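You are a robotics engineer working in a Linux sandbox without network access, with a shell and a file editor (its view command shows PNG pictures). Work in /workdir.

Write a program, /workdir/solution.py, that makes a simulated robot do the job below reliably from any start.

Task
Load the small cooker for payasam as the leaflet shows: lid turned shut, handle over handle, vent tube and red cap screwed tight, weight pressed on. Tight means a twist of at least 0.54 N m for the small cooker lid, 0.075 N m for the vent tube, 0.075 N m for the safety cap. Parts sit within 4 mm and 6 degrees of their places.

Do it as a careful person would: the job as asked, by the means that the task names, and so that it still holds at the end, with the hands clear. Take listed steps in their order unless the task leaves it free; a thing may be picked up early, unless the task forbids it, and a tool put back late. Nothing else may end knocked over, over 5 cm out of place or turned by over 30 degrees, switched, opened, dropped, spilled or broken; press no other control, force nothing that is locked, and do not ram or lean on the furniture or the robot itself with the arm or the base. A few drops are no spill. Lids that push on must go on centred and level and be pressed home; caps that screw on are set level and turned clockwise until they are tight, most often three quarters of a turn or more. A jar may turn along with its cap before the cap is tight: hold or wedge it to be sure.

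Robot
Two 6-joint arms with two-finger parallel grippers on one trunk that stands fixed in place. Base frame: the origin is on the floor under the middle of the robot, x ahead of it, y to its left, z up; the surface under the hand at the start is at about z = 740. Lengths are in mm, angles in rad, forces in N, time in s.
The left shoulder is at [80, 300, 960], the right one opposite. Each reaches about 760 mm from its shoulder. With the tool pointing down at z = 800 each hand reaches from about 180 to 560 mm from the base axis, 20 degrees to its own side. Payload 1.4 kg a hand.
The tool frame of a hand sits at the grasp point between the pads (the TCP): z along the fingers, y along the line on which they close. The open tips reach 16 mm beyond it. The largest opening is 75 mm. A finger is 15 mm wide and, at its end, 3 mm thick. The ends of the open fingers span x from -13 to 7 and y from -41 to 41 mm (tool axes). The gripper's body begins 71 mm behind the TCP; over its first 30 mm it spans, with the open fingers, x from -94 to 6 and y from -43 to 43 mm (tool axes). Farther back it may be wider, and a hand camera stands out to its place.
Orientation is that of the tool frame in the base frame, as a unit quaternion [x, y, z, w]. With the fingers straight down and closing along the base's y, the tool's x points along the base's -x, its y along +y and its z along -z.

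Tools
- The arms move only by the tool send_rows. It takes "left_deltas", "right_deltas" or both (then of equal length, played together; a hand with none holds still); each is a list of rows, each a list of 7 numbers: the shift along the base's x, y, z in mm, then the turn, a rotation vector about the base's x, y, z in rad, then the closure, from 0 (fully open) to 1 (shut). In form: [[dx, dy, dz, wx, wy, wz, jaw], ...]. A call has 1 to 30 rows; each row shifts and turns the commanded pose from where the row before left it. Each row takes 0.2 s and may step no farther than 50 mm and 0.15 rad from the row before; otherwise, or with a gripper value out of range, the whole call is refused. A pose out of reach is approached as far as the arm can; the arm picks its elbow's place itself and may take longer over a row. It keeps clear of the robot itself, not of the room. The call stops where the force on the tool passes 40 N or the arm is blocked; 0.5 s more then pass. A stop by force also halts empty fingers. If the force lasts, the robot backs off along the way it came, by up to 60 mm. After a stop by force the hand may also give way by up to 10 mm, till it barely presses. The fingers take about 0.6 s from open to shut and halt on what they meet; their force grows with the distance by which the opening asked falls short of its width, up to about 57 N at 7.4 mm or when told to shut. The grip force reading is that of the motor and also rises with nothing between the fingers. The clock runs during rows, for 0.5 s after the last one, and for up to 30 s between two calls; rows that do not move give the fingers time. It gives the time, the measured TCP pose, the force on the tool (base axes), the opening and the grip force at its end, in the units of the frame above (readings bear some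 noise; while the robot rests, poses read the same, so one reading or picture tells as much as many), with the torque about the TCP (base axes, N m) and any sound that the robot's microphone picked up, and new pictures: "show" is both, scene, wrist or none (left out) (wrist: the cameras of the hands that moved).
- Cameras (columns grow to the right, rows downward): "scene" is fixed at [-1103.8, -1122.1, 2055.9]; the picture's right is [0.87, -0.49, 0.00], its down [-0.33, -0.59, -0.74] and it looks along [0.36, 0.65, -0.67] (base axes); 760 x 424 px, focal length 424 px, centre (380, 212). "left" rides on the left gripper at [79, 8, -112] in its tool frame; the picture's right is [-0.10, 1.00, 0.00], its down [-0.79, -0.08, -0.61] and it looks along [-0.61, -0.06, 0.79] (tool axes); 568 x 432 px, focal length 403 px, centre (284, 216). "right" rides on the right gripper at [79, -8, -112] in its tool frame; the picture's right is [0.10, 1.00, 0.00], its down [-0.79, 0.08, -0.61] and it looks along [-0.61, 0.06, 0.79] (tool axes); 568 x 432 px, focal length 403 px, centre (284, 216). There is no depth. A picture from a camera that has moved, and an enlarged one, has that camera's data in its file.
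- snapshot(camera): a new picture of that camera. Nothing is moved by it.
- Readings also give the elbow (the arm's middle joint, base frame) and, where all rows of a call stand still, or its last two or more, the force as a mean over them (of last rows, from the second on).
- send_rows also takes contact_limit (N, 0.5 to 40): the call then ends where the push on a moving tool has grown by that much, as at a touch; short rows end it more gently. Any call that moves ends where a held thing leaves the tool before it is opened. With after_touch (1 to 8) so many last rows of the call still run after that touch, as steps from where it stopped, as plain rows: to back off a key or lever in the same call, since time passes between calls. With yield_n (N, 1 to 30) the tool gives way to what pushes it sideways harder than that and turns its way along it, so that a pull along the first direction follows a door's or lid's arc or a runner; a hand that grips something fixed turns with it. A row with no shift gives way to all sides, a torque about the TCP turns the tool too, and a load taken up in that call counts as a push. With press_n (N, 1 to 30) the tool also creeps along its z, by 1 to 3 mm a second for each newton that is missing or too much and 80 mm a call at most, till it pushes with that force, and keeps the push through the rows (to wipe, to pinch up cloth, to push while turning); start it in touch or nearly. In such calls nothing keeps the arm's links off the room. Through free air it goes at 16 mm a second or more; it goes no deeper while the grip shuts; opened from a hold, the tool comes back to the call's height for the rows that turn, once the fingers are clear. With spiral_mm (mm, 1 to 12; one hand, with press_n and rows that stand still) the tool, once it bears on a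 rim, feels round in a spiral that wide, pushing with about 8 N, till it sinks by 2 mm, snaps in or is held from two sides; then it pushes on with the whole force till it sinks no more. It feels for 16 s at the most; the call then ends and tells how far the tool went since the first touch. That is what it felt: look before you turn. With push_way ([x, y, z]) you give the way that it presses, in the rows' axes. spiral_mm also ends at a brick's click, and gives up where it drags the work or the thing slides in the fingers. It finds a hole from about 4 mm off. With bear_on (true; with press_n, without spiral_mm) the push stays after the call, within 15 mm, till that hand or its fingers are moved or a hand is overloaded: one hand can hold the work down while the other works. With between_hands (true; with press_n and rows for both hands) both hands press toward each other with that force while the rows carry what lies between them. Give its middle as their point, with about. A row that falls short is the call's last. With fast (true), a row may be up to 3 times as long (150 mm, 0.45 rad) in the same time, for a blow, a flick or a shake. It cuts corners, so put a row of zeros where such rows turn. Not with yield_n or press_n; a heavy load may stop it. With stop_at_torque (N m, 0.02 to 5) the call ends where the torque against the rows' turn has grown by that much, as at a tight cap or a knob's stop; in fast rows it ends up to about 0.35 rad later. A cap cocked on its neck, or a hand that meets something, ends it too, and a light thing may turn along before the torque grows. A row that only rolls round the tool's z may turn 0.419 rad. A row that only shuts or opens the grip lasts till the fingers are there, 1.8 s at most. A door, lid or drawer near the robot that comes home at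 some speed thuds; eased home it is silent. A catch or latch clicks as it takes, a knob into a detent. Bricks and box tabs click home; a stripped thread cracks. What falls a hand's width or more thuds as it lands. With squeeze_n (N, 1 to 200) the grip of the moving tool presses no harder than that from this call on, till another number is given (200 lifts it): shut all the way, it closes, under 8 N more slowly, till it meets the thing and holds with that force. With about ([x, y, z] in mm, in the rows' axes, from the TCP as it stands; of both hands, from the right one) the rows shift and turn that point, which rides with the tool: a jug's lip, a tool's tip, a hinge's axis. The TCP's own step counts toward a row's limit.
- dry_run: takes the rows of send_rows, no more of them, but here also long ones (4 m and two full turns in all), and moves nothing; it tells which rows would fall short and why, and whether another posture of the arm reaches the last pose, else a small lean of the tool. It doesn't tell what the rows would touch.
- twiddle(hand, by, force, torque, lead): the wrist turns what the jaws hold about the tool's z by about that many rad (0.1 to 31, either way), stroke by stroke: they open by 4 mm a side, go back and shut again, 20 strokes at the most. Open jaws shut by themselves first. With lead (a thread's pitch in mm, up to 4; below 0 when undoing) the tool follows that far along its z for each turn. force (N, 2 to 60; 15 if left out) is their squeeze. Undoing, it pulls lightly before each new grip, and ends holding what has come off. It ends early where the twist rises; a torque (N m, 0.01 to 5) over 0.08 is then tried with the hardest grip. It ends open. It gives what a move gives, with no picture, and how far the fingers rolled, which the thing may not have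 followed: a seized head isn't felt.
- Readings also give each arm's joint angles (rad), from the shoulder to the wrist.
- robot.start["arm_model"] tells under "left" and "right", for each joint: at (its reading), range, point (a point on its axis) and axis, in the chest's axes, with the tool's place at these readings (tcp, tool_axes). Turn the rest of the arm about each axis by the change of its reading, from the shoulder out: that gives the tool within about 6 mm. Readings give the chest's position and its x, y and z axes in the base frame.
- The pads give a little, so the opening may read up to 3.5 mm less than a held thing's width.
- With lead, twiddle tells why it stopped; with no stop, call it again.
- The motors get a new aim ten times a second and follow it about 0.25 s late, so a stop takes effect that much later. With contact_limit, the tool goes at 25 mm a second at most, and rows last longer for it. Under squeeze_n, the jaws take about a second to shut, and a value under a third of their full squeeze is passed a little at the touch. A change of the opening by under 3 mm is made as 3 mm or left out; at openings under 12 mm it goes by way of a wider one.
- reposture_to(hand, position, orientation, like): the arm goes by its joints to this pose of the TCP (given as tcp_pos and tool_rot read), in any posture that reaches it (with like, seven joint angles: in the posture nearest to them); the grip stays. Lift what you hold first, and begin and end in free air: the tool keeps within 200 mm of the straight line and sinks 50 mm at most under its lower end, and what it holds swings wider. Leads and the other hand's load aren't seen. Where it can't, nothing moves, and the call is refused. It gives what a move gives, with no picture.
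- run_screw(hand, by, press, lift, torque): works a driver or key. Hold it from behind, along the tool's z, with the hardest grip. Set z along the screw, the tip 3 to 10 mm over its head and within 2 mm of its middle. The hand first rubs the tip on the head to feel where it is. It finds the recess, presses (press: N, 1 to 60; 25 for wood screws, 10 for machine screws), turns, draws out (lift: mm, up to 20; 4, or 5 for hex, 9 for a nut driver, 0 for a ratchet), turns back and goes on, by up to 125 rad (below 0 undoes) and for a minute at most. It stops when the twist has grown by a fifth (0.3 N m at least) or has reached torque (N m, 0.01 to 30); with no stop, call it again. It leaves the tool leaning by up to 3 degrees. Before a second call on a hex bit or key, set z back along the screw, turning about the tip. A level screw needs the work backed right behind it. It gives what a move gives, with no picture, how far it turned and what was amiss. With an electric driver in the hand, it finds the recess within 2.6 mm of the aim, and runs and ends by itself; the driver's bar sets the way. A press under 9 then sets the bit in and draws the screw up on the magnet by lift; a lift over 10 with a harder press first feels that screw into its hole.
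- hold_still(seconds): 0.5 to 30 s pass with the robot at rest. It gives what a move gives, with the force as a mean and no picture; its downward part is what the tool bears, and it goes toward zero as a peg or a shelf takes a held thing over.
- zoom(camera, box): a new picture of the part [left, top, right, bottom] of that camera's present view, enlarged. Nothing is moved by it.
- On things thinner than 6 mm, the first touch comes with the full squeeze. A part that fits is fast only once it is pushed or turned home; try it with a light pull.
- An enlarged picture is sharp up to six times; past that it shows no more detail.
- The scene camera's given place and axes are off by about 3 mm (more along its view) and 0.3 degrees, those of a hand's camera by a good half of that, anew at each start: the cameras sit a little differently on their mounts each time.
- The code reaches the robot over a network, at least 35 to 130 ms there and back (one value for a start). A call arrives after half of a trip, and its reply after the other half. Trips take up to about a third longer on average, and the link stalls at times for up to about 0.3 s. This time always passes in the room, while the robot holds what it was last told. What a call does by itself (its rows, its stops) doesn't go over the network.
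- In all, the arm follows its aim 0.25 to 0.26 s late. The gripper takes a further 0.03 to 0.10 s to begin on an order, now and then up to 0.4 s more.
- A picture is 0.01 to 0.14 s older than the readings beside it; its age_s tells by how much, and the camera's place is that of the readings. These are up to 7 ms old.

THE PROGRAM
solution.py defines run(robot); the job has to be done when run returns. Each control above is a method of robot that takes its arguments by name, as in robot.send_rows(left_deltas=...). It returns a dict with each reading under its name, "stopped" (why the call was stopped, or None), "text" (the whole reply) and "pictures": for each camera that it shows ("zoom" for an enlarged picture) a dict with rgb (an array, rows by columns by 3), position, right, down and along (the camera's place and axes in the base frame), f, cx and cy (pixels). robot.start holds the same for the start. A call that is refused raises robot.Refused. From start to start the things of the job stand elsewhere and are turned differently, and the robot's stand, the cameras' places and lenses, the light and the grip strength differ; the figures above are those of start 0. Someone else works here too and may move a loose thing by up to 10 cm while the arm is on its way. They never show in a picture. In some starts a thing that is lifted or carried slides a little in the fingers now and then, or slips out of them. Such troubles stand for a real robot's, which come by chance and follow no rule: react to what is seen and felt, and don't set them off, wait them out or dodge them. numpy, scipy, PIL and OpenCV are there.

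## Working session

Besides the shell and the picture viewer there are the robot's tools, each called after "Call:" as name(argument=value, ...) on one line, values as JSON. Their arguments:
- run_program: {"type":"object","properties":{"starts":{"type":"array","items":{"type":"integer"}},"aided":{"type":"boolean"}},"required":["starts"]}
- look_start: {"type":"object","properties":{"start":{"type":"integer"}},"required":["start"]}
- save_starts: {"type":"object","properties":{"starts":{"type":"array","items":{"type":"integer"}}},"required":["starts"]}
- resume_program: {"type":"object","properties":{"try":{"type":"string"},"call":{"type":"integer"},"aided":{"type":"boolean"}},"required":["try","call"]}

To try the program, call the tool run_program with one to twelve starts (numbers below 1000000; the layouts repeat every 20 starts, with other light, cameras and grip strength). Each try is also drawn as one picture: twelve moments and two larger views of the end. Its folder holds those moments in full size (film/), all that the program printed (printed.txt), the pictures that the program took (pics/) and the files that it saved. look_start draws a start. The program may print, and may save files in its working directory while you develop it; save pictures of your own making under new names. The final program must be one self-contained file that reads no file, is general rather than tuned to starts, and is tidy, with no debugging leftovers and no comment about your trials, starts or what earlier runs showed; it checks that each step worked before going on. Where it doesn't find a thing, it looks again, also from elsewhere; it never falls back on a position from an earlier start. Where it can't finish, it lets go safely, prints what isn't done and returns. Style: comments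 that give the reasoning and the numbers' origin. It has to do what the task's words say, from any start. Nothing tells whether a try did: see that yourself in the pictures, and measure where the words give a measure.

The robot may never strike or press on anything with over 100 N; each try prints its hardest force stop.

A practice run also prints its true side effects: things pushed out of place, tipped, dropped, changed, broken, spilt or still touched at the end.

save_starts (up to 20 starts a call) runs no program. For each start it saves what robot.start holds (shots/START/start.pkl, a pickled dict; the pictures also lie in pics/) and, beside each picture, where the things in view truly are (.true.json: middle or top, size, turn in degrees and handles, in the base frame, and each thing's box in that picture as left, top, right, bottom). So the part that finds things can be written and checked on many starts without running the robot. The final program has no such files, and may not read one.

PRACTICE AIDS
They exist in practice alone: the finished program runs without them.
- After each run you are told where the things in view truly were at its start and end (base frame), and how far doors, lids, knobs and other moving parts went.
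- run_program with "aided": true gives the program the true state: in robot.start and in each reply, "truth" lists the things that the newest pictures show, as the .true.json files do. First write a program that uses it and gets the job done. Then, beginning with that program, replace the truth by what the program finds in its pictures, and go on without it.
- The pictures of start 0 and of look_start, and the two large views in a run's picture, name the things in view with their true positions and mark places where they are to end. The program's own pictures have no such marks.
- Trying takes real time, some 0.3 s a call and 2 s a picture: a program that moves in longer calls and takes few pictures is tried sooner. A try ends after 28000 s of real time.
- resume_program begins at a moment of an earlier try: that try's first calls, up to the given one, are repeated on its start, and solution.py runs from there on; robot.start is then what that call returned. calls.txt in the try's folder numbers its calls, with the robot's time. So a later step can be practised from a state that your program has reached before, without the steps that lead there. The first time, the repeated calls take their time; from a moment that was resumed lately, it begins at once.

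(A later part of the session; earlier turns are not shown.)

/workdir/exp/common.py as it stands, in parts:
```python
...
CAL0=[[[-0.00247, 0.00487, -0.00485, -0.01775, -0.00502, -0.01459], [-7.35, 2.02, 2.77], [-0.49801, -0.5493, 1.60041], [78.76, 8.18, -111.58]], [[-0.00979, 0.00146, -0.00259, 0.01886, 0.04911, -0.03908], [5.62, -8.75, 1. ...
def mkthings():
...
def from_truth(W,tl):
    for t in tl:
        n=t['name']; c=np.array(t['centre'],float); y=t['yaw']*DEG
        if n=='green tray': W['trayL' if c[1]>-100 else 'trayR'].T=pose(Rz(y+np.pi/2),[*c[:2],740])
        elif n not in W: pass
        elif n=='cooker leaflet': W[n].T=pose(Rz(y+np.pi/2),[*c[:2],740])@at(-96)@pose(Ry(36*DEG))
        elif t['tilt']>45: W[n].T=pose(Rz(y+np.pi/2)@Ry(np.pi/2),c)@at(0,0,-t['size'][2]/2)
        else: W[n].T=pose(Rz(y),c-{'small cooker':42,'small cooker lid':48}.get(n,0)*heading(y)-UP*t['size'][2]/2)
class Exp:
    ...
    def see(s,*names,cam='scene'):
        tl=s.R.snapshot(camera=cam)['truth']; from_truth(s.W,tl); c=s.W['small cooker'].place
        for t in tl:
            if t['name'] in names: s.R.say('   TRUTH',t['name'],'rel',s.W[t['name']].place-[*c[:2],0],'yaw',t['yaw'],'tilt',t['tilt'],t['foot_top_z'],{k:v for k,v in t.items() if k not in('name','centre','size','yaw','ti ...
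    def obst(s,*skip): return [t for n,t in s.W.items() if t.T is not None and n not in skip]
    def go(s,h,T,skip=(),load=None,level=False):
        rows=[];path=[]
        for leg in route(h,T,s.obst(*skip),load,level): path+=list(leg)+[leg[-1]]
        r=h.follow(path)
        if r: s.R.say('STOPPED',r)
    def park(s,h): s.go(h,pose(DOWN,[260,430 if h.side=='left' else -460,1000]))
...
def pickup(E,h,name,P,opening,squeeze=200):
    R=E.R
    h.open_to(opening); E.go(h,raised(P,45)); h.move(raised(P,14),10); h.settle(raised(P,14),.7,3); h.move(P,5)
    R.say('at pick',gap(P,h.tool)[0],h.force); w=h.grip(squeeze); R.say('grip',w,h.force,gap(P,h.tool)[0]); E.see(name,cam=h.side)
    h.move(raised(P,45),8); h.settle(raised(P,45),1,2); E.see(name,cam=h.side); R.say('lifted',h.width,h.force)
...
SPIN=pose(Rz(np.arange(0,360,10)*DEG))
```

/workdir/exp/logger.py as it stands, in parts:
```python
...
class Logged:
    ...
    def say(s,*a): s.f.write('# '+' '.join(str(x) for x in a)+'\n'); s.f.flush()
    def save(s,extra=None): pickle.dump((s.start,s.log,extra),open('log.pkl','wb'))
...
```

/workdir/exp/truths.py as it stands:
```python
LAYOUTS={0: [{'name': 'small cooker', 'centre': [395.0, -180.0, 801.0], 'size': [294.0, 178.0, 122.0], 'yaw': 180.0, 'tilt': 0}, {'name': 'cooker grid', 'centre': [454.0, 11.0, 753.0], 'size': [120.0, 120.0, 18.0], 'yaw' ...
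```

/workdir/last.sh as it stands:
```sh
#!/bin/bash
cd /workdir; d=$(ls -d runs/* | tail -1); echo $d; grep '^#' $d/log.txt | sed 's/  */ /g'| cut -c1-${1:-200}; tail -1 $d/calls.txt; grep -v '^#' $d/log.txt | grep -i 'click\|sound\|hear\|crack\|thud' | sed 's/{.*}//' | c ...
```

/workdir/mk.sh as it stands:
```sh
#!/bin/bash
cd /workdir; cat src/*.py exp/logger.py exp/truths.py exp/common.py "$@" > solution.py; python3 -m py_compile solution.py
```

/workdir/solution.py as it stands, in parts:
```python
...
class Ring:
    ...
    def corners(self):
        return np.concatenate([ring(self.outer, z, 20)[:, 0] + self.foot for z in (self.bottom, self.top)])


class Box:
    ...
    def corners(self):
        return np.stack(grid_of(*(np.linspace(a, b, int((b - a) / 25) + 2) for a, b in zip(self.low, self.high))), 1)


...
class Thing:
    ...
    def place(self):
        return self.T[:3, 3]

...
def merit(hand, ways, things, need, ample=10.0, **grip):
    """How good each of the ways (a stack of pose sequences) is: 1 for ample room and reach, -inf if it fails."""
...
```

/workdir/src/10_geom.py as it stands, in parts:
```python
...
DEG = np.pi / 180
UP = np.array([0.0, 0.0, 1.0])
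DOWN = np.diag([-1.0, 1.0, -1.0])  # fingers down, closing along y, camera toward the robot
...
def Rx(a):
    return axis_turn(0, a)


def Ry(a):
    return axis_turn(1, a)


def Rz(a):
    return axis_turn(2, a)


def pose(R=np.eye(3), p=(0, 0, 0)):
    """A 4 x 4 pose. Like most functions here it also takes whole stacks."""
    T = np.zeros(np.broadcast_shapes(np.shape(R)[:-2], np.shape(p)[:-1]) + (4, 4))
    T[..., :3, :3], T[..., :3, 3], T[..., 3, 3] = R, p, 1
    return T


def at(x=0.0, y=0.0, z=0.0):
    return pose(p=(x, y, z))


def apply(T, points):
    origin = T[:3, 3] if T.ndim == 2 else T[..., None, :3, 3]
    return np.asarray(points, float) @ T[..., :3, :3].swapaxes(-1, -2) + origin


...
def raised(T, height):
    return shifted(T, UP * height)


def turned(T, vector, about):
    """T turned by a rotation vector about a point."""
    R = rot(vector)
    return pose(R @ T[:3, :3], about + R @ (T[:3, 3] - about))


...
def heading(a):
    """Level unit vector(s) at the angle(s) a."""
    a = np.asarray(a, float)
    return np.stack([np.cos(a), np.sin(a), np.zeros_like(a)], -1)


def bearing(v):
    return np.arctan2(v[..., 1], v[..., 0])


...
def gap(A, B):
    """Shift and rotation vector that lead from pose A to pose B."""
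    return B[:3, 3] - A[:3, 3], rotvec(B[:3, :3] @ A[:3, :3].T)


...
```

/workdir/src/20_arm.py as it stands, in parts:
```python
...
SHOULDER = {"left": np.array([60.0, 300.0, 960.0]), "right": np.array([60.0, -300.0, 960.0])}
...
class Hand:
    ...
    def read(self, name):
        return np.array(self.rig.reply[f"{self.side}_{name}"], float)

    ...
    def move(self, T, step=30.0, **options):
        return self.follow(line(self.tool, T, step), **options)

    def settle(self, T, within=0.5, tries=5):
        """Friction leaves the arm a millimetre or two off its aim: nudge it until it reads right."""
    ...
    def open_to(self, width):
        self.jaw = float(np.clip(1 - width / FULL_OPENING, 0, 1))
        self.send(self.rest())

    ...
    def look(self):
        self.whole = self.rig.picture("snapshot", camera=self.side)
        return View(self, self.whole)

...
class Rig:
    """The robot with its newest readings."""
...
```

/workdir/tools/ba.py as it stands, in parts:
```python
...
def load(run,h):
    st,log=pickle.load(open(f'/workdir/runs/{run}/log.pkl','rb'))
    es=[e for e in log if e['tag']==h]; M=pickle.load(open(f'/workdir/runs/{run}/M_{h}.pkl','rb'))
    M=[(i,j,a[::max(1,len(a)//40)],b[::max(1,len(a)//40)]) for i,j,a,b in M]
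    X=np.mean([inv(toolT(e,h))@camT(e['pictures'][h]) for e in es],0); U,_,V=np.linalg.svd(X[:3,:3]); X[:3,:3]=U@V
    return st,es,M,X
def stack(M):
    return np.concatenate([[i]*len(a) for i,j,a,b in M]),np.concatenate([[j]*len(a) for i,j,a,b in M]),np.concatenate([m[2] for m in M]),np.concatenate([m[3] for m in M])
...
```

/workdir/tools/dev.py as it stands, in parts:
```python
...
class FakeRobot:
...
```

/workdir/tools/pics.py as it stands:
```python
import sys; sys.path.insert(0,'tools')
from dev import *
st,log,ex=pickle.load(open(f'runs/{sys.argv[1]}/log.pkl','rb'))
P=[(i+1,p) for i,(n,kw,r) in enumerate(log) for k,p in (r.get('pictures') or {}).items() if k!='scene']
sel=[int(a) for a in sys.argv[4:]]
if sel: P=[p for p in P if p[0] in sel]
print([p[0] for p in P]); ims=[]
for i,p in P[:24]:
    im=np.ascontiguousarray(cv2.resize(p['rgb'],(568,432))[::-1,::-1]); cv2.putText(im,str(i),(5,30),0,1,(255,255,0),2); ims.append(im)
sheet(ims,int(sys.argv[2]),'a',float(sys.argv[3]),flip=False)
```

```bash
cd /workdir && ./last.sh
```

```text
runs/020_start0
# lean 0 lid [ 1.33 0.53 112. ] yaw -170.0 tilt 0 [852.0, 902.0] pot [ 433.94 -182.2 ] 177.0 F [-0.4 0.5 -1.4] M [ 0. 0.01 -0.03] tool [ 309.74 -189.73 840.48]
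# ask 66 width 65.9 g 0.1 rel 13.0 0 [852.0, 902.0] [ 0.3 0.7 -0.1]
# ask 63 width 63.0 g 0.1 rel 13.0 0 [852.0, 902.0] [-1.1 -0.4 -0.2]
# ask 60 width 60.1 g 0.3 rel 13.0 0 [852.0, 902.0] [-1.4 -1.2 0.2]
# ask 57 width 56.9 g 0.1 rel 12.0 0 [852.0, 902.0] [ 1.6 0.9 -0.8]
# ask 54 width 54.4 g 2.0 rel 12.0 0 [852.0, 902.0] [-0.6 -0.4 0.2]
# ask 51 width 51.4 g 0.8 rel 10.0 0 [852.0, 902.0] [-2.1 -0.8 -0.3]
# ask 48 width 48.5 g 0.7 rel 9.0 0 [852.0, 902.0] [-1.6 -1.3 -0.8]
# ask 45 width 45.6 g 0.9 rel 8.0 0 [852.0, 902.0] [ 0.7 1. -0.1]
# ask 42 width 41.8 g 1.4 rel 5.0 0 [852.0, 902.0] [0.7 0.5 2. ]
# ask 39 width 39.1 g 1.9 rel 5.0 0 [852.0, 902.0] [0.7 0.8 0.2]
# ask 36 width 36.5 g 2.6 rel 3.0 0 [852.0, 902.0] [-0.2 -0.3 -1. ]
# ask 33 width 32.8 g 1.3 rel 1.0 0 [852.0, 902.0] [-2.4 -0.5 -0.4]
# ask 30 width 30.4 g 3.9 rel 0.0 0 [852.0, 902.0] [-0.4 -1.1 -0.5]
# ask 27 width 30.0 g 20.2 rel 0.0 0 [852.0, 902.0] [-1.2 0.2 0.1]
# CALL 37
# lean 12 lid [ 1.01 -0.73 112. ] yaw -180.0 tilt 0 [852.0, 902.0] pot [ 434.99 -182.27] -179.0 F [-1.8 -2.1 -0.9] M [-0.03 0.04 0.06] tool [ 310.78 -184.18 841.54]
# ask 48 width 48.1 g 0.1 rel -1.0 0 [852.0, 902.0] [-0.8 0. 0. ]
# ask 45 width 45.1 g 0.7 rel -1.0 0 [852.0, 902.0] [-1.4 0.6 -1.2]
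# ask 42 width 43.0 g 4.9 rel 0.0 0 [852.0, 902.0] [-2.4 -1.3 -0.9]
# ask 39 width 39.1 g 0.4 rel 0.0 0 [852.0, 902.0] [0.1 1.2 0.5]
# ask 36 width 37.6 g 7.5 rel 0.0 0 [852.0, 902.0] [-2.2 -1.6 -1.4]
# ask 33 width 36.5 g 20.4 rel 0.0 0 [852.0, 902.0] [-3.4 -2.3 -0.4]
# CALL 54
# lean 24 lid [ 1. 0.9 112. ] yaw 179.0 tilt 0 [852.0, 902.0] pot [ 435.99 -183.73] 179.0 F [-3.1 2.2 10.5] M [ 0.42 -0.54 0.3 ] tool [ 311.02 -183.74 842.09]
# ask 48 width 48.9 g 3.3 rel 0.0 0 [852.0, 902.0] [-2.6 0.6 6.8]
# ask 45 width 45.8 g 4.4 rel -1.0 0 [852.0, 902.0] [-3.4 0.2 7.3]
# ask 42 width 45.4 g 16.8 rel -1.0 0 [852.0, 902.0] [-7.3 0.4 8.1]
# CALL 66
# lean 34 lid [ 0.99 -0.31 112. ] yaw 177.0 tilt 0 [852.0, 902.0] pot [ 437.94 -185.2 ] 177.0 F [-12. 4.1 29.6] M [ 1.79 -2.01 0.98] tool [ 310.15 -186.89 846. ]
# ask 48 width 49.1 g 6.5 rel -1.0 0 [852.0, 902.0] [-9.2 4. 27.4]
# ask 45 width 48.9 g 22.6 rel -1.0 0 [852.0, 902.0] [-10.1 4. 27.2]
# CALL 76
# open lid [ 0.94 -0.15 112. ] yaw 176.0 tilt 0 [852.0, 902.0] pot [ 439.94 -187.2 ] 177.0 F [-10.7 2.3 28.5] M [ 1.71 -1.9 0.86] tool [ 313.06 -188.28 845.92]
# clear lid [ 0.79 0.24 112. ] yaw 170.0 tilt 0 [852.0, 902.0] pot [ 437.48 -181.57] 171.0 F [ 0.4 -1. 0. ] M [ 0.01 -0.02 -0.01] tool [ 315.9 -140.95 868.73]
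346 343.2 s snapshot
```

```bash
cd /workdir
python3 - <<'E'
s=open('exp/common.py').read()
s=s.replace("pose(Rz(y+np.pi/2)@Ry(np.pi/2),c)","pose(Rz(y)@Ry(np.pi/2),c)")
s+='''
def across(hgt,beta,zc): return pose(Ry(-beta)@DOWN,[0,0,hgt])@at(0.5,0,-zc)
def stand(E,h,n,hgt,spot,dia):
    W=E.W; R=E.R; t=W[n]; best=(-np.inf,); psi=np.arange(0,360,10)*DEG
    for beta in np.array([-60,-55,-50,-45,45,50,55,60])*DEG:
      for zc in (9,12):
        G=across(hgt,beta,zc); P=t.T@pose(Rz(psi))@G
        mp=merit(h,np.stack([P,raised(P,40)],1),E.obst(n),0.5,5,opening=dia+16)-0.5*np.abs(P[:,2,1])
        if mp.max()<-9: continue
        for res in (0,8,16):
            O=pose(p=spot)@SPIN@turned(at(),[0,np.sign(beta)*res*DEG,0],np.array([np.sign(beta)*dia/2,0,0])); Q=O@G
            mq=merit(h,np.stack([Q,raised(Q,40)],1),E.obst(n),0.5,5,opening=dia+10)-res/40
            if mp.max()+mq.max()>best[0]: best=(mp.max()+mq.max(),G,P[mp.argmax()],Q[mq.argmax()],beta/DEG,zc,res)
    R.say('stand',n,best[0],best[4:]); m,G,P,Q=best[:4]
    pickup(E,h,n,P,dia+16,25); h.look()
    E.go(h,raised(Q,30),(n,),apply(inv(G),t.corners)); h.look(); E.see(n,cam=h.side)
    h.move(raised(Q,8),8); h.settle(raised(Q,8),1,2); s=h.move(raised(Q,-4),2,contact_limit=3); R.say('down',s,gap(Q,h.tool)[0],h.force); E.see(n,cam=h.side)
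    h.open_to(dia+12); h.move(raised(h.tool,50),10); E.see(n,cam=h.side)
'''
open('exp/common.py','w').write(s)
E
cat > exp/e12.py <<'E'
def run(robot):
    E=Exp(robot,CAL0); h=E.rig.right; W=E.W; pot=W['small cooker']; R=E.R; lid=W['small cooker lid']
    for n in('dal pan','jaggery pan','cooker grid','pan cover','rubber gasket'): W[n].T=None
    h.open_to(60); h.move(raised(h.tool,60)); E.see('small cooker lid','small cooker'); E.park(E.rig.left)
    E.go(h,pose(DOWN,[400,-380,930])); E.see('vent tube','safety cap',cam='right')
    stand(E,h,'vent tube',9,np.array([420,-380,744.]),20)
    R.say('CALL',len(R.log))
    stand(E,h,'whistle weight',14,np.array([380,-560,744.]),25)
    R.say('CALL',len(R.log)); R.save()
E
./mk.sh exp/e12.py
```

```text
(no output)
```

Call:
resume_program(try="020_start0", call=320, aided=true)

```text
start 0: the program crashed; ended at 336 s after 7 calls; force stops 0; side effects: none; picture: runs/021_start0/film.png
truly, at the start (base frame, mm): small cooker middle [395.0, -180.0, 801.0], turned 180.0 degrees; cooker grid middle [454.0, 11.0, 753.0], turned 84.0 degrees; dal pan middle [310.0, -365.0, 762.0], turned 90.0 degrees; jaggery pan middle [460.0, -365.0, 762.0], turned 90.0 degrees; pan cover middle [295.0, 29.0, 757.0], turned 84.0 degrees; rubber gasket middle [439.0, -609.0, 749.0], turned -110.0 degrees; small cooker lid middle [397.0, 215.0, 769.0], turned -96.0 degrees; vent tube middle [561.0, -339.0, 750.0], turned 65.0 degrees; safety cap middle [418.0, -455.0, 751.0], turned -110.0 degrees; whistle weight middle [222.0, -461.0, 752.0], turned 89.0 degrees; green tray middle [390.0, 159.0, 746.0], turned -96.0 degrees; green tray middle [385.0, -505.0, 746.0], turned -90.0 degrees; cooker leaflet middle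 [702.0, -187.0, 873.0], turned -93.0 degrees
truly, at the end (base frame, mm): small cooker middle [394.0, -183.0, 801.0], turned 179.0 degrees; small cooker lid middle [389.0, -182.0, 877.0], turned 179.0 degrees; vent tube middle [561.0, -339.0, 750.0], turned 65.0 degrees; safety cap middle [418.0, -455.0, 751.0], turned -110.0 degrees; whistle weight middle [222.0, -461.0, 752.0], turned 89.0 degrees; green tray middle [385.0, -505.0, 746.0], turned -90.0 degrees; cooker leaflet middle [702.0, -187.0, 873.0], turned -93.0 degrees; green tray middle [390.0, 159.0, 746.0], turned -96.0 degrees
Traceback (most recent call last):
  File "solution.py", line 930, in run
    stand(E,h,'vent tube',9,np.array([420,-380,744.]),20)
    ~~~~~^^^^^^^^^^^^^^^^^^^^^^^^^^^^^^^^^^^^^^^^^^^^^^^^
  File "solution.py", line 920, in stand
    R.say('stand',n,best[0],best[4:]); m,G,P,Q=best[:4]
                                       ^^^^^^^
ValueError: not enough values to unpack (expected 4, got 1)
```

```bash
cd /workdir && ./last.sh; python3 tools/pics.py 021_start0 5 .5
```

```text
runs/021_start0
# TRUTH small cooker rel [ 0. 0. 740.] yaw 179.0 tilt 0 [740.0, 862.0] {}
# TRUTH small cooker lid rel [ 1. 0.9 852. ] yaw 179.0 tilt 0 [852.0, 902.0] {}
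# TRUTH vent tube rel [ 118.24 -169.77 750. ] yaw 65.0 tilt 90 [740.0, 760.0] {}
# TRUTH safety cap rel [ -17.99 -271.27 743.5 ] yaw -110.0 tilt 0 [744.0, 759.0] {}
# stand vent tube -inf ()
327 336.4 s snapshotTraceback (most recent call last):
  File "/workdir/tools/pics.py", line 3, in <module>
    st,log,ex=pickle.load(open(f'runs/{sys.argv[1]}/log.pkl','rb'))
                          ~~~~^^^^^^^^^^^^^^^^^^^^^^^^^^^^^^^^^^^^
FileNotFoundError: [Errno 2] No such file or directory: 'runs/021_start0/log.pkl'
```

```bash
cd /workdir && python3 - <<'E'
s=open('exp/common.py').read()
s=s[:s.index('def stand(')]+'''def standplan(E,h,n,hgt,spot,dia):
    W=E.W; t=W[n]; length=t.corners[:,2].max(); obst=E.obst(n)
    grasps=[(across(hgt,b*DEG,zc),b,dia) for b in np.r_[-135:-40:10,45:140:10] for zc in(9,12.5)]
    grasps+=[(pose(Rx(f*np.pi/2)@DOWN,[0,0,length/2])@at(.5,0,-zc),None,length) for f in(1,-1) for zc in(9,12.5)]
    def best_of(P,opening,cost=0):
        ok=P[:,2,2]<-.6; m=np.full(len(P),-np.inf)
        if ok.any(): m[ok]=merit(h,np.stack([P[ok],raised(P[ok],30)],1),obst,0.5,4,opening=opening)
        m=m-0.8*np.abs(P[:,2,1])-cost; return m.max(),P[m.argmax()]
    picks=[(*best_of(t.T@SPIN@G,w+14),G,b,w) for G,b,w in grasps]; picks=sorted([p for p in picks if p[0]>-9],key=lambda p:-p[0])
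    best=(-np.inf,)
    for mp,P,G,b,w in picks:
        if b is not None and abs(b)<70:
            for res in (0,8,16):
                O=pose(p=spot)@SPIN@turned(at(),[0,np.sign(b)*res*DEG,0],np.array([np.sign(b)*dia/2,0,0])); mq,Q=best_of(O@G,w+10,res/40)
                if mp+mq>best[0]: best=(mp+mq,G,P,Q,w,'up',b,res)
    if best[0]>0.8: return best
    out=bearing(spot-SHOULDER[h.side])
    for mp,P,G,b,w in picks[:6]:
        O=np.concatenate([pose(Rz(out+a)@Ry(np.pi/2),spot+UP*dia/2)@at(0,0,-length/2)@SPIN for a in np.array([-100,100,140,-140])*DEG]); mq,Q=best_of(O@G,w+10,1.1)
        if mp+mq>best[0]: best=(mp+mq,G,P,Q,w,'lie',b,0)
    return best
def stand(E,h,n,hgt,spot,dia):
  W=E.W; R=E.R; t=W[n]
  while t.T[2,2]<.9:
    best=standplan(E,h,n,hgt,spot,dia); R.say('stand',n,best[0],best[4:]); m,G,P,Q,w=best[:5]
    pickup(E,h,n,P,w+14,25); h.look()
    E.go(h,raised(Q,30),(n,),apply(inv(G),t.corners)); h.look(); E.see(n,cam=h.side)
    h.move(raised(Q,8),8); h.settle(raised(Q,8),1,2); s=h.move(raised(Q,-4),2,contact_limit=3); R.say('down',s,gap(Q,h.tool)[0],h.force); E.see(n,cam=h.side)
    h.open_to(w+12); h.move(raised(h.tool,50),10); E.see(n,cam=h.side)
'''
open('exp/common.py','w').write(s)
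E
cat > tools/offl.py <<'E'
import sys; sys.path.insert(0,'/workdir/tools')
from dev import *
for f in('logger','truths','common'): exec(open(f'/workdir/exp/{f}.py').read(),globals())
class Off(Exp):
    def __init__(s,n):
        st=pickle.load(open(f'/workdir/shots/{n}/start.pkl','rb')); s.rig=Rig(FakeRobot(st)); s.W=mkthings(); from_truth(s.W,LAYOUTS[n])
E
python3 - <<'E'
import sys; sys.path.insert(0,'/workdir/tools')
from offl import *
for k in range(20):
    E=Off(k); W=E.W; s=f'{k}'
    for n in('dal pan','jaggery pan','cooker grid','pan cover','rubber gasket','small cooker lid'): W[n].T=None
    spot=np.array([390,np.clip(-420,W['trayR'].place[1]-150,W['trayR'].place[1]+150),744.]); spot[0]=max(390,W['trayR'].place[0]-70)
    for n,hg,d in(('vent tube',9,20),('whistle weight',14,25)):
        if W[n].T is None: continue
        t0=time.time(); b=standplan(E,E.rig.right,n,hg,spot,d); s+=f' | {n[:4]} {b[0]:.2f} {b[4:]} {time.time()-t0:.1f}s'
    print(s.replace('np.int64','').replace('np.float64',''))
E
```

```text
0 | vent 0.55 (20, 'lie', (105), 0) 0.5s | whis 1.04 (25, 'up', (-45), 0) 0.6s
1 | vent 0.59 ((32.0), 'lie', None, 0) 0.3s | whis 1.57 (25, 'up', (65), 16) 0.4s
2 | vent 0.30 (20, 'lie', (-95), 0) 0.4s | whis 2.00 (25, 'up', (-45), 0) 0.5s
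3 | vent 1.17 (20, 'up', (55), 8) 0.3s | whis 2.00 (25, 'up', (-45), 0) 0.3s
4 | vent -inf () 0.0s | whis 2.00 (25, 'up', (-45), 0) 0.3s
5 | vent 1.54 (20, 'up', (-55), 16) 0.2s | whis 2.00 (25, 'up', (45), 0) 0.7s
6 | vent 0.44 (20, 'lie', (-85), 0) 0.3s | whis 0.57 ((35.0), 'lie', None, 0) 0.5s
7 | vent 0.90 ((32.0), 'lie', None, 0) 0.3s | whis 0.90 (25, 'lie', (75), 0) 0.3s
8 | vent -inf () 0.0s | whis 1.44 (25, 'up', (55), 8) 0.6s
9 | vent 1.69 (20, 'up', (-45), 8) 0.2s | whis 0.90 (25, 'lie', (75), 0) 0.3s
10 | vent -0.10 ((32.0), 'lie', None, 0) 0.2s | whis 1.60 (25, 'up', (65), 16) 0.3s
11 | vent 1.69 (20, 'up', (-45), 8) 0.2s | whis 1.60 (25, 'up', (65), 16) 0.3s
12 | vent 0.90 (20, 'lie', (85), 0) 0.3s | whis 2.00 (25, 'up', (45), 0) 0.5s
13 | vent 1.54 (20, 'up', (-45), 8) 0.2s
14 | whis 1.32 (25, 'up', (65), 16) 0.2s
15 | vent 0.90 ((32.0), 'lie', None, 0) 0.2s | whis 1.60 (25, 'up', (65), 16) 0.3s
16 | vent 1.74 (20, 'up', (55), 8) 0.6s | whis 1.45 (25, 'up', (65), 16) 0.2s
17 | vent 0.90 (20, 'lie', (105), 0) 0.2s | whis 2.00 (25, 'up', (45), 0) 0.5s
18 | whis 1.57 (25, 'up', (55), 8) 0.5s
19 | vent 0.90 (20, 'lie', (105), 0) 0.2s | whis 1.24 (25, 'up', (-65), 16) 0.2s
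```

```bash
cd /workdir && ls && wc -l src/*.py exp/*.py tools/*.py
```

```text
__pycache__
exp
last.sh
mk.sh
pics
runs
shots
solution.py
src
start0
tab.py
tools
   128 src/10_geom.py
   188 src/20_arm.py
   209 src/30_vision.py
   108 src/40_calib.py
   154 src/45_space.py
    78 exp/base0.py
   125 exp/common.py
    23 exp/e1.py
    12 exp/e10.py
    17 exp/e11.py
     9 exp/e12.py
    38 exp/e2.py
    12 exp/e3.py
    23 exp/e4.py
    13 exp/e5.py
    25 exp/e6.py
    18 exp/e7.py
    18 exp/e8.py
    14 exp/e9.py
    24 exp/logger.py
     1 exp/truths.py
    45 tools/ba.py
    22 tools/dev.py
    16 tools/errm.py
     7 tools/errm2.py
    24 tools/errm3.py
    55 tools/full.py
    19 tools/inpot.py
    27 tools/lay.py
    43 tools/meas.py
     6 tools/offl.py
    10 tools/pics.py
    33 tools/rz.py
    47 tools/sfm.py
    30 tools/surv.py
    56 tools/traycal.py
    22 tools/vis.py
  1699 total
```

```bash
cd /workdir && cat src/10_geom.py src/20_arm.py
```

```text
import cv2
import numpy as np
from numpy.linalg import inv
from scipy.optimize import least_squares
from scipy.spatial.transform import Rotation

DEG = np.pi / 180
UP = np.array([0.0, 0.0, 1.0])
DOWN = np.diag([-1.0, 1.0, -1.0])  # fingers down, closing along y, camera toward the robot
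TABLE = 740.0                      # given by the task
TRAY_FLOOR = 744.0


class Trouble(Exception):
    """A step did not come off; the caller may look again and retry."""


# ---------------------------------------------------------------- geometry

def rot(vector):
    """Rotation matrix of a rotation vector (Rodrigues' formula)."""
    return cv2.Rodrigues(np.asarray(vector, float).reshape(3, 1))[0]


def rotvec(R):
    return Rotation.from_matrix(R).as_rotvec()


def axis_turn(axis, a):
    a = np.asarray(a, float)
    i, j = (axis + 1) % 3, (axis + 2) % 3
    R = np.zeros(a.shape + (3, 3))
    R[..., axis, axis] = 1
    R[..., i, i] = R[..., j, j] = np.cos(a)
    R[..., j, i], R[..., i, j] = np.sin(a), -np.sin(a)
    return R


def Rx(a):
    return axis_turn(0, a)


def Ry(a):
    return axis_turn(1, a)


def Rz(a):
    return axis_turn(2, a)


def pose(R=np.eye(3), p=(0, 0, 0)):
    """A 4 x 4 pose. Like most functions here it also takes whole stacks."""
    T = np.zeros(np.broadcast_shapes(np.shape(R)[:-2], np.shape(p)[:-1]) + (4, 4))
    T[..., :3, :3], T[..., :3, 3], T[..., 3, 3] = R, p, 1
    return T


def at(x=0.0, y=0.0, z=0.0):
    return pose(p=(x, y, z))


def apply(T, points):
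    origin = T[:3, 3] if T.ndim == 2 else T[..., None, :3, 3]
    return np.asarray(points, float) @ T[..., :3, :3].swapaxes(-1, -2) + origin


def shifted(T, by):
    return pose(T[..., :3, :3], T[..., :3, 3] + by)


def raised(T, height):
    return shifted(T, UP * height)


def turned(T, vector, about):
    """T turned by a rotation vector about a point."""
    R = rot(vector)
    return pose(R @ T[:3, :3], about + R @ (T[:3, 3] - about))


def norm(v):
    return np.linalg.norm(v, axis=-1)


def unit(v):
    v = np.asarray(v, float)
    return v / np.maximum(norm(v), 1e-9)[..., None]


def wrap(a):
    return (a + np.pi) % (2 * np.pi) - np.pi


def heading(a):
    """Level unit vector(s) at the angle(s) a."""
    a = np.asarray(a, float)
    return np.stack([np.cos(a), np.sin(a), np.zeros_like(a)], -1)


def bearing(v):
    return np.arctan2(v[..., 1], v[..., 0])


def angle_between(a, b):
    return np.arccos(np.clip((unit(a) * unit(b)).sum(-1), -1, 1))


def swing(a, b):
    """The shortest rotation that takes direction a to direction b."""
    return rot(unit(np.cross(a, b)) * angle_between(a, b))


def gap(A, B):
    """Shift and rotation vector that lead from pose A to pose B."""
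    return B[:3, 3] - A[:3, 3], rotvec(B[:3, :3] @ A[:3, :3].T)


def line(A, B, step=30.0, turn=0.1):
    """Poses along the straight way from A (left out) to B."""
    d, w = gap(A, B)
    n = int(max(norm(d) / step, norm(w) / turn)) + 1
    share = np.arange(1, n + 1)[:, None] / n
    return pose(Rotation.from_rotvec(w * share).as_matrix() @ A[:3, :3], A[:3, 3] + d * share)


def grid_of(*ranges):
    """All combinations of the values in the ranges, one array for each range."""
    return [values.ravel() for values in np.meshgrid(*ranges, indexing="ij")]


# ---------------------------------------------------------------- the arms

# Link lengths and joint ranges as robot.start["arm_model"] gives them. The six angles are
# counted alike for both arms: yaw, shoulder, elbow, wrist pitch, wrist swing, roll.
SHOULDER = {"left": np.array([60.0, 300.0, 960.0]), "right": np.array([60.0, -300.0, 960.0])}
UPPER_ARM, FOREARM, WRIST, ELBOW_ZERO = 264.0, 252.3, 73.9, 0.240
WRIST_IN_TOOL = np.array([-44.0, 0.0, -166.4])
Q_MIN = np.array([-2.58, -1.535, 0.035, -1.535, -1.535, -2.059])
Q_MAX = np.array([2.58, 2.059, 3.054, 1.535, 1.535, 2.059])
FULL_OPENING = 75.0


def links(side, q):
    """Places of the elbow, the wrist's pitch joint and the wrist's centre."""
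    yaw, shoulder, elbow, wrist = np.moveaxis(q[..., :4, None], -2, 0)
    out = heading(yaw[..., 0])
    points = [SHOULDER[side] + 20 * out]
    for length, lean in (UPPER_ARM, shoulder), (FOREARM, shoulder + elbow - ELBOW_ZERO), (WRIST, shoulder + elbow + wrist):
        points.append(points[-1] + length * (np.sin(lean) * out + np.cos(lean) * UP))
    return points[1:]


def forward(side, q):
    """Tool pose at the joint angles q."""
    R = Rz(q[..., 0]) @ Ry(q[..., 1:4].sum(-1) - np.pi) @ Rx(q[..., 4]) @ Rz(q[..., 5]) @ DOWN
    return pose(R, links(side, q)[2] - R @ WRIST_IN_TOOL)


def inverse(side, T):
    """Joint angles for a tool pose. Beyond the reach the elbow angle comes out negative."""
    wrist = T[..., :3, :3] @ WRIST_IN_TOOL + T[..., :3, 3] - SHOULDER[side]
    yaw = bearing(wrist)
    M = Rz(-yaw) @ T[..., :3, :3]
    side_swing = np.arcsin(np.clip(M[..., 1, 2], -1, 1))
    pitch = np.arctan2(-M[..., 0, 2], -M[..., 2, 2])
    roll = bearing((Rx(-side_swing) @ Ry(-pitch) @ M @ DOWN)[..., 0])
    out = norm(wrist[..., :2]) + WRIST * np.sin(pitch) - 20
    up = wrist[..., 2] + WRIST * np.cos(pitch)
    cosine = (out ** 2 + up ** 2 - UPPER_ARM ** 2 - FOREARM ** 2) / (2 * UPPER_ARM * FOREARM)
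    bend = np.arccos(np.clip(cosine, -1, 1))
    shoulder = np.arctan2(out, up) - np.arctan2(FOREARM * np.sin(bend), UPPER_ARM + FOREARM * np.cos(bend))
    elbow = bend + ELBOW_ZERO
    return np.stack([yaw, shoulder, np.where(cosine < 0.99, elbow, -cosine),
                     pitch + np.pi - shoulder - elbow, side_swing, roll], -1)


def sag(q):
    """How far the wrist joints give under the hand's own weight (fitted to camera poses)."""
    give = np.zeros_like(q)
    give[..., 3], give[..., 4] = 0.57 * DEG * np.sin(q[..., 1:4].sum(-1)), -0.35 * DEG * np.sin(q[..., 4])
    return give


def camera_mount(side):
    """The hand camera's nominal pose in the tool frame (from the task's figures)."""
    s = 1 if side == "left" else -1
    u, _, v = np.linalg.svd([[-0.097 * s, -0.7872, -0.609], [0.9953, -0.077 * s, -0.0595 * s],
                             [0, -0.6118, 0.791]])
    return pose(u @ v, [79, 8 * s, -112.3])


class Hand:
    """One arm. Its callers deal in true poses; the errors of the readings are undone here."""

    def __init__(self, rig, side):
        self.rig, self.side = rig, side
        self.offsets = np.zeros(6)   # true joint angles less those read
        self.shift = np.zeros(3)     # what remains of the error of the tool's place
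        self.mount = camera_mount(side)
        self.jaw = 0.0
        self.whole = None            # the newest picture that is not enlarged

    def read(self, name):
        return np.array(self.rig.reply[f"{self.side}_{name}"], float)

    @property
    def width(self):
        return float(self.read("gripper_width"))

    @property
    def force(self):
        return self.read("contact_force")

    @property
    def read_pose(self):
        return pose(Rotation.from_quat(self.read("tool_rot")).as_matrix(), self.read("tcp_pos"))

    @property
    def joints(self):
        return inverse(self.side, self.read_pose)

    @property
    def tool(self):
        return self.tool_at(self.joints)

    def tool_at(self, q):
        return shifted(forward(self.side, q + self.offsets + sag(q)), self.shift)

    def joints_for(self, T):
        q = inverse(self.side, shifted(T, -self.shift)) - self.offsets
        return q - sag(q)

    def margin(self, T):
        """Least distance (rad) of a joint from its stop at the pose T; negative if out of reach."""
        q = self.joints_for(T)
        return np.minimum(q - Q_MIN, Q_MAX - q).min(-1)

    def rows(self, path):
        """Rows that lead from the present readings through the true poses of path."""
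        rows, last = [], self.read_pose
        for T in path:
            for step in line(last, forward(self.side, self.joints_for(T)), 48.0, 0.145):
                rows.append([*np.concatenate(gap(last, step)).tolist(), self.jaw])
                last = step
        return rows

    def send(self, rows, **options):
        """Plays rows; gives the reason why they were cut short, or None."""
        for k in range(0, len(rows), 30):
            reply = self.rig.call("send_rows", **{self.side + "_deltas": rows[k:k + 30]}, **options)
            if reply["stopped"] or "out of reach" in reply["text"]:
                return reply["stopped"] or "out of reach"
        return None

    def rest(self, rows=1):
        return [[0.0] * 6 + [self.jaw]] * rows

    def follow(self, path, **options):
        return self.send(self.rows(path), **options)

    def move(self, T, step=30.0, **options):
        return self.follow(line(self.tool, T, step), **options)

    def settle(self, T, within=0.5, tries=5):
        """Friction leaves the arm a millimetre or two off its aim: nudge it until it reads right."""
        for _ in range(tries):
            d, w = gap(self.tool, T)
            if norm(d) < within and norm(w) < within * DEG:
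                break
            self.follow([T])
        return norm(gap(self.tool, T)[0])

    def open_to(self, width):
        self.jaw = float(np.clip(1 - width / FULL_OPENING, 0, 1))
        self.send(self.rest())

    def grip(self, force=200):
        self.jaw = 1.0
        self.send(self.rest(3), squeeze_n=force)
        return self.width

    def look(self):
        self.whole = self.rig.picture("snapshot", camera=self.side)
        return View(self, self.whole)

    def zoom(self, centre, radius):
        """An enlarged view of a ball in space; six times is as far as the detail goes."""
        local = apply(inv(self.tool @ self.mount), centre)
        whole = self.whole
        rows, columns = whole["rgb"].shape[:2]
        half = np.clip(whole["f"] * radius / local[2], rows / 12, rows / 2) * np.array([columns / rows, 1])
        middle = np.clip(whole["f"] * local[:2] / local[2] + [whole["cx"], whole["cy"]], half, [columns, rows] - half)
        box = [int(round(v)) for v in (*(middle - half), *(middle + half))]
        return View(self, self.rig.picture("zoom", camera=self.side, box=box))


class Rig:
    """The robot with its newest readings."""

    def __init__(self, robot):
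        self.robot, self.reply = robot, robot.start
        self.left, self.right = Hand(self, "left"), Hand(self, "right")
        self.hands = (self.left, self.right)

    def call(self, control, **arguments):
        self.reply = getattr(self.robot, control)(**arguments)
        return self.reply

    def picture(self, control, **arguments):
        reply = getattr(self.robot, control)(**arguments)
        if "left_tcp_pos" in reply:
            self.reply = reply
        return reply["pictures"]["zoom" if control == "zoom" else arguments["camera"]]

    def other(self, hand):
        return self.right if hand is self.left else self.left
```

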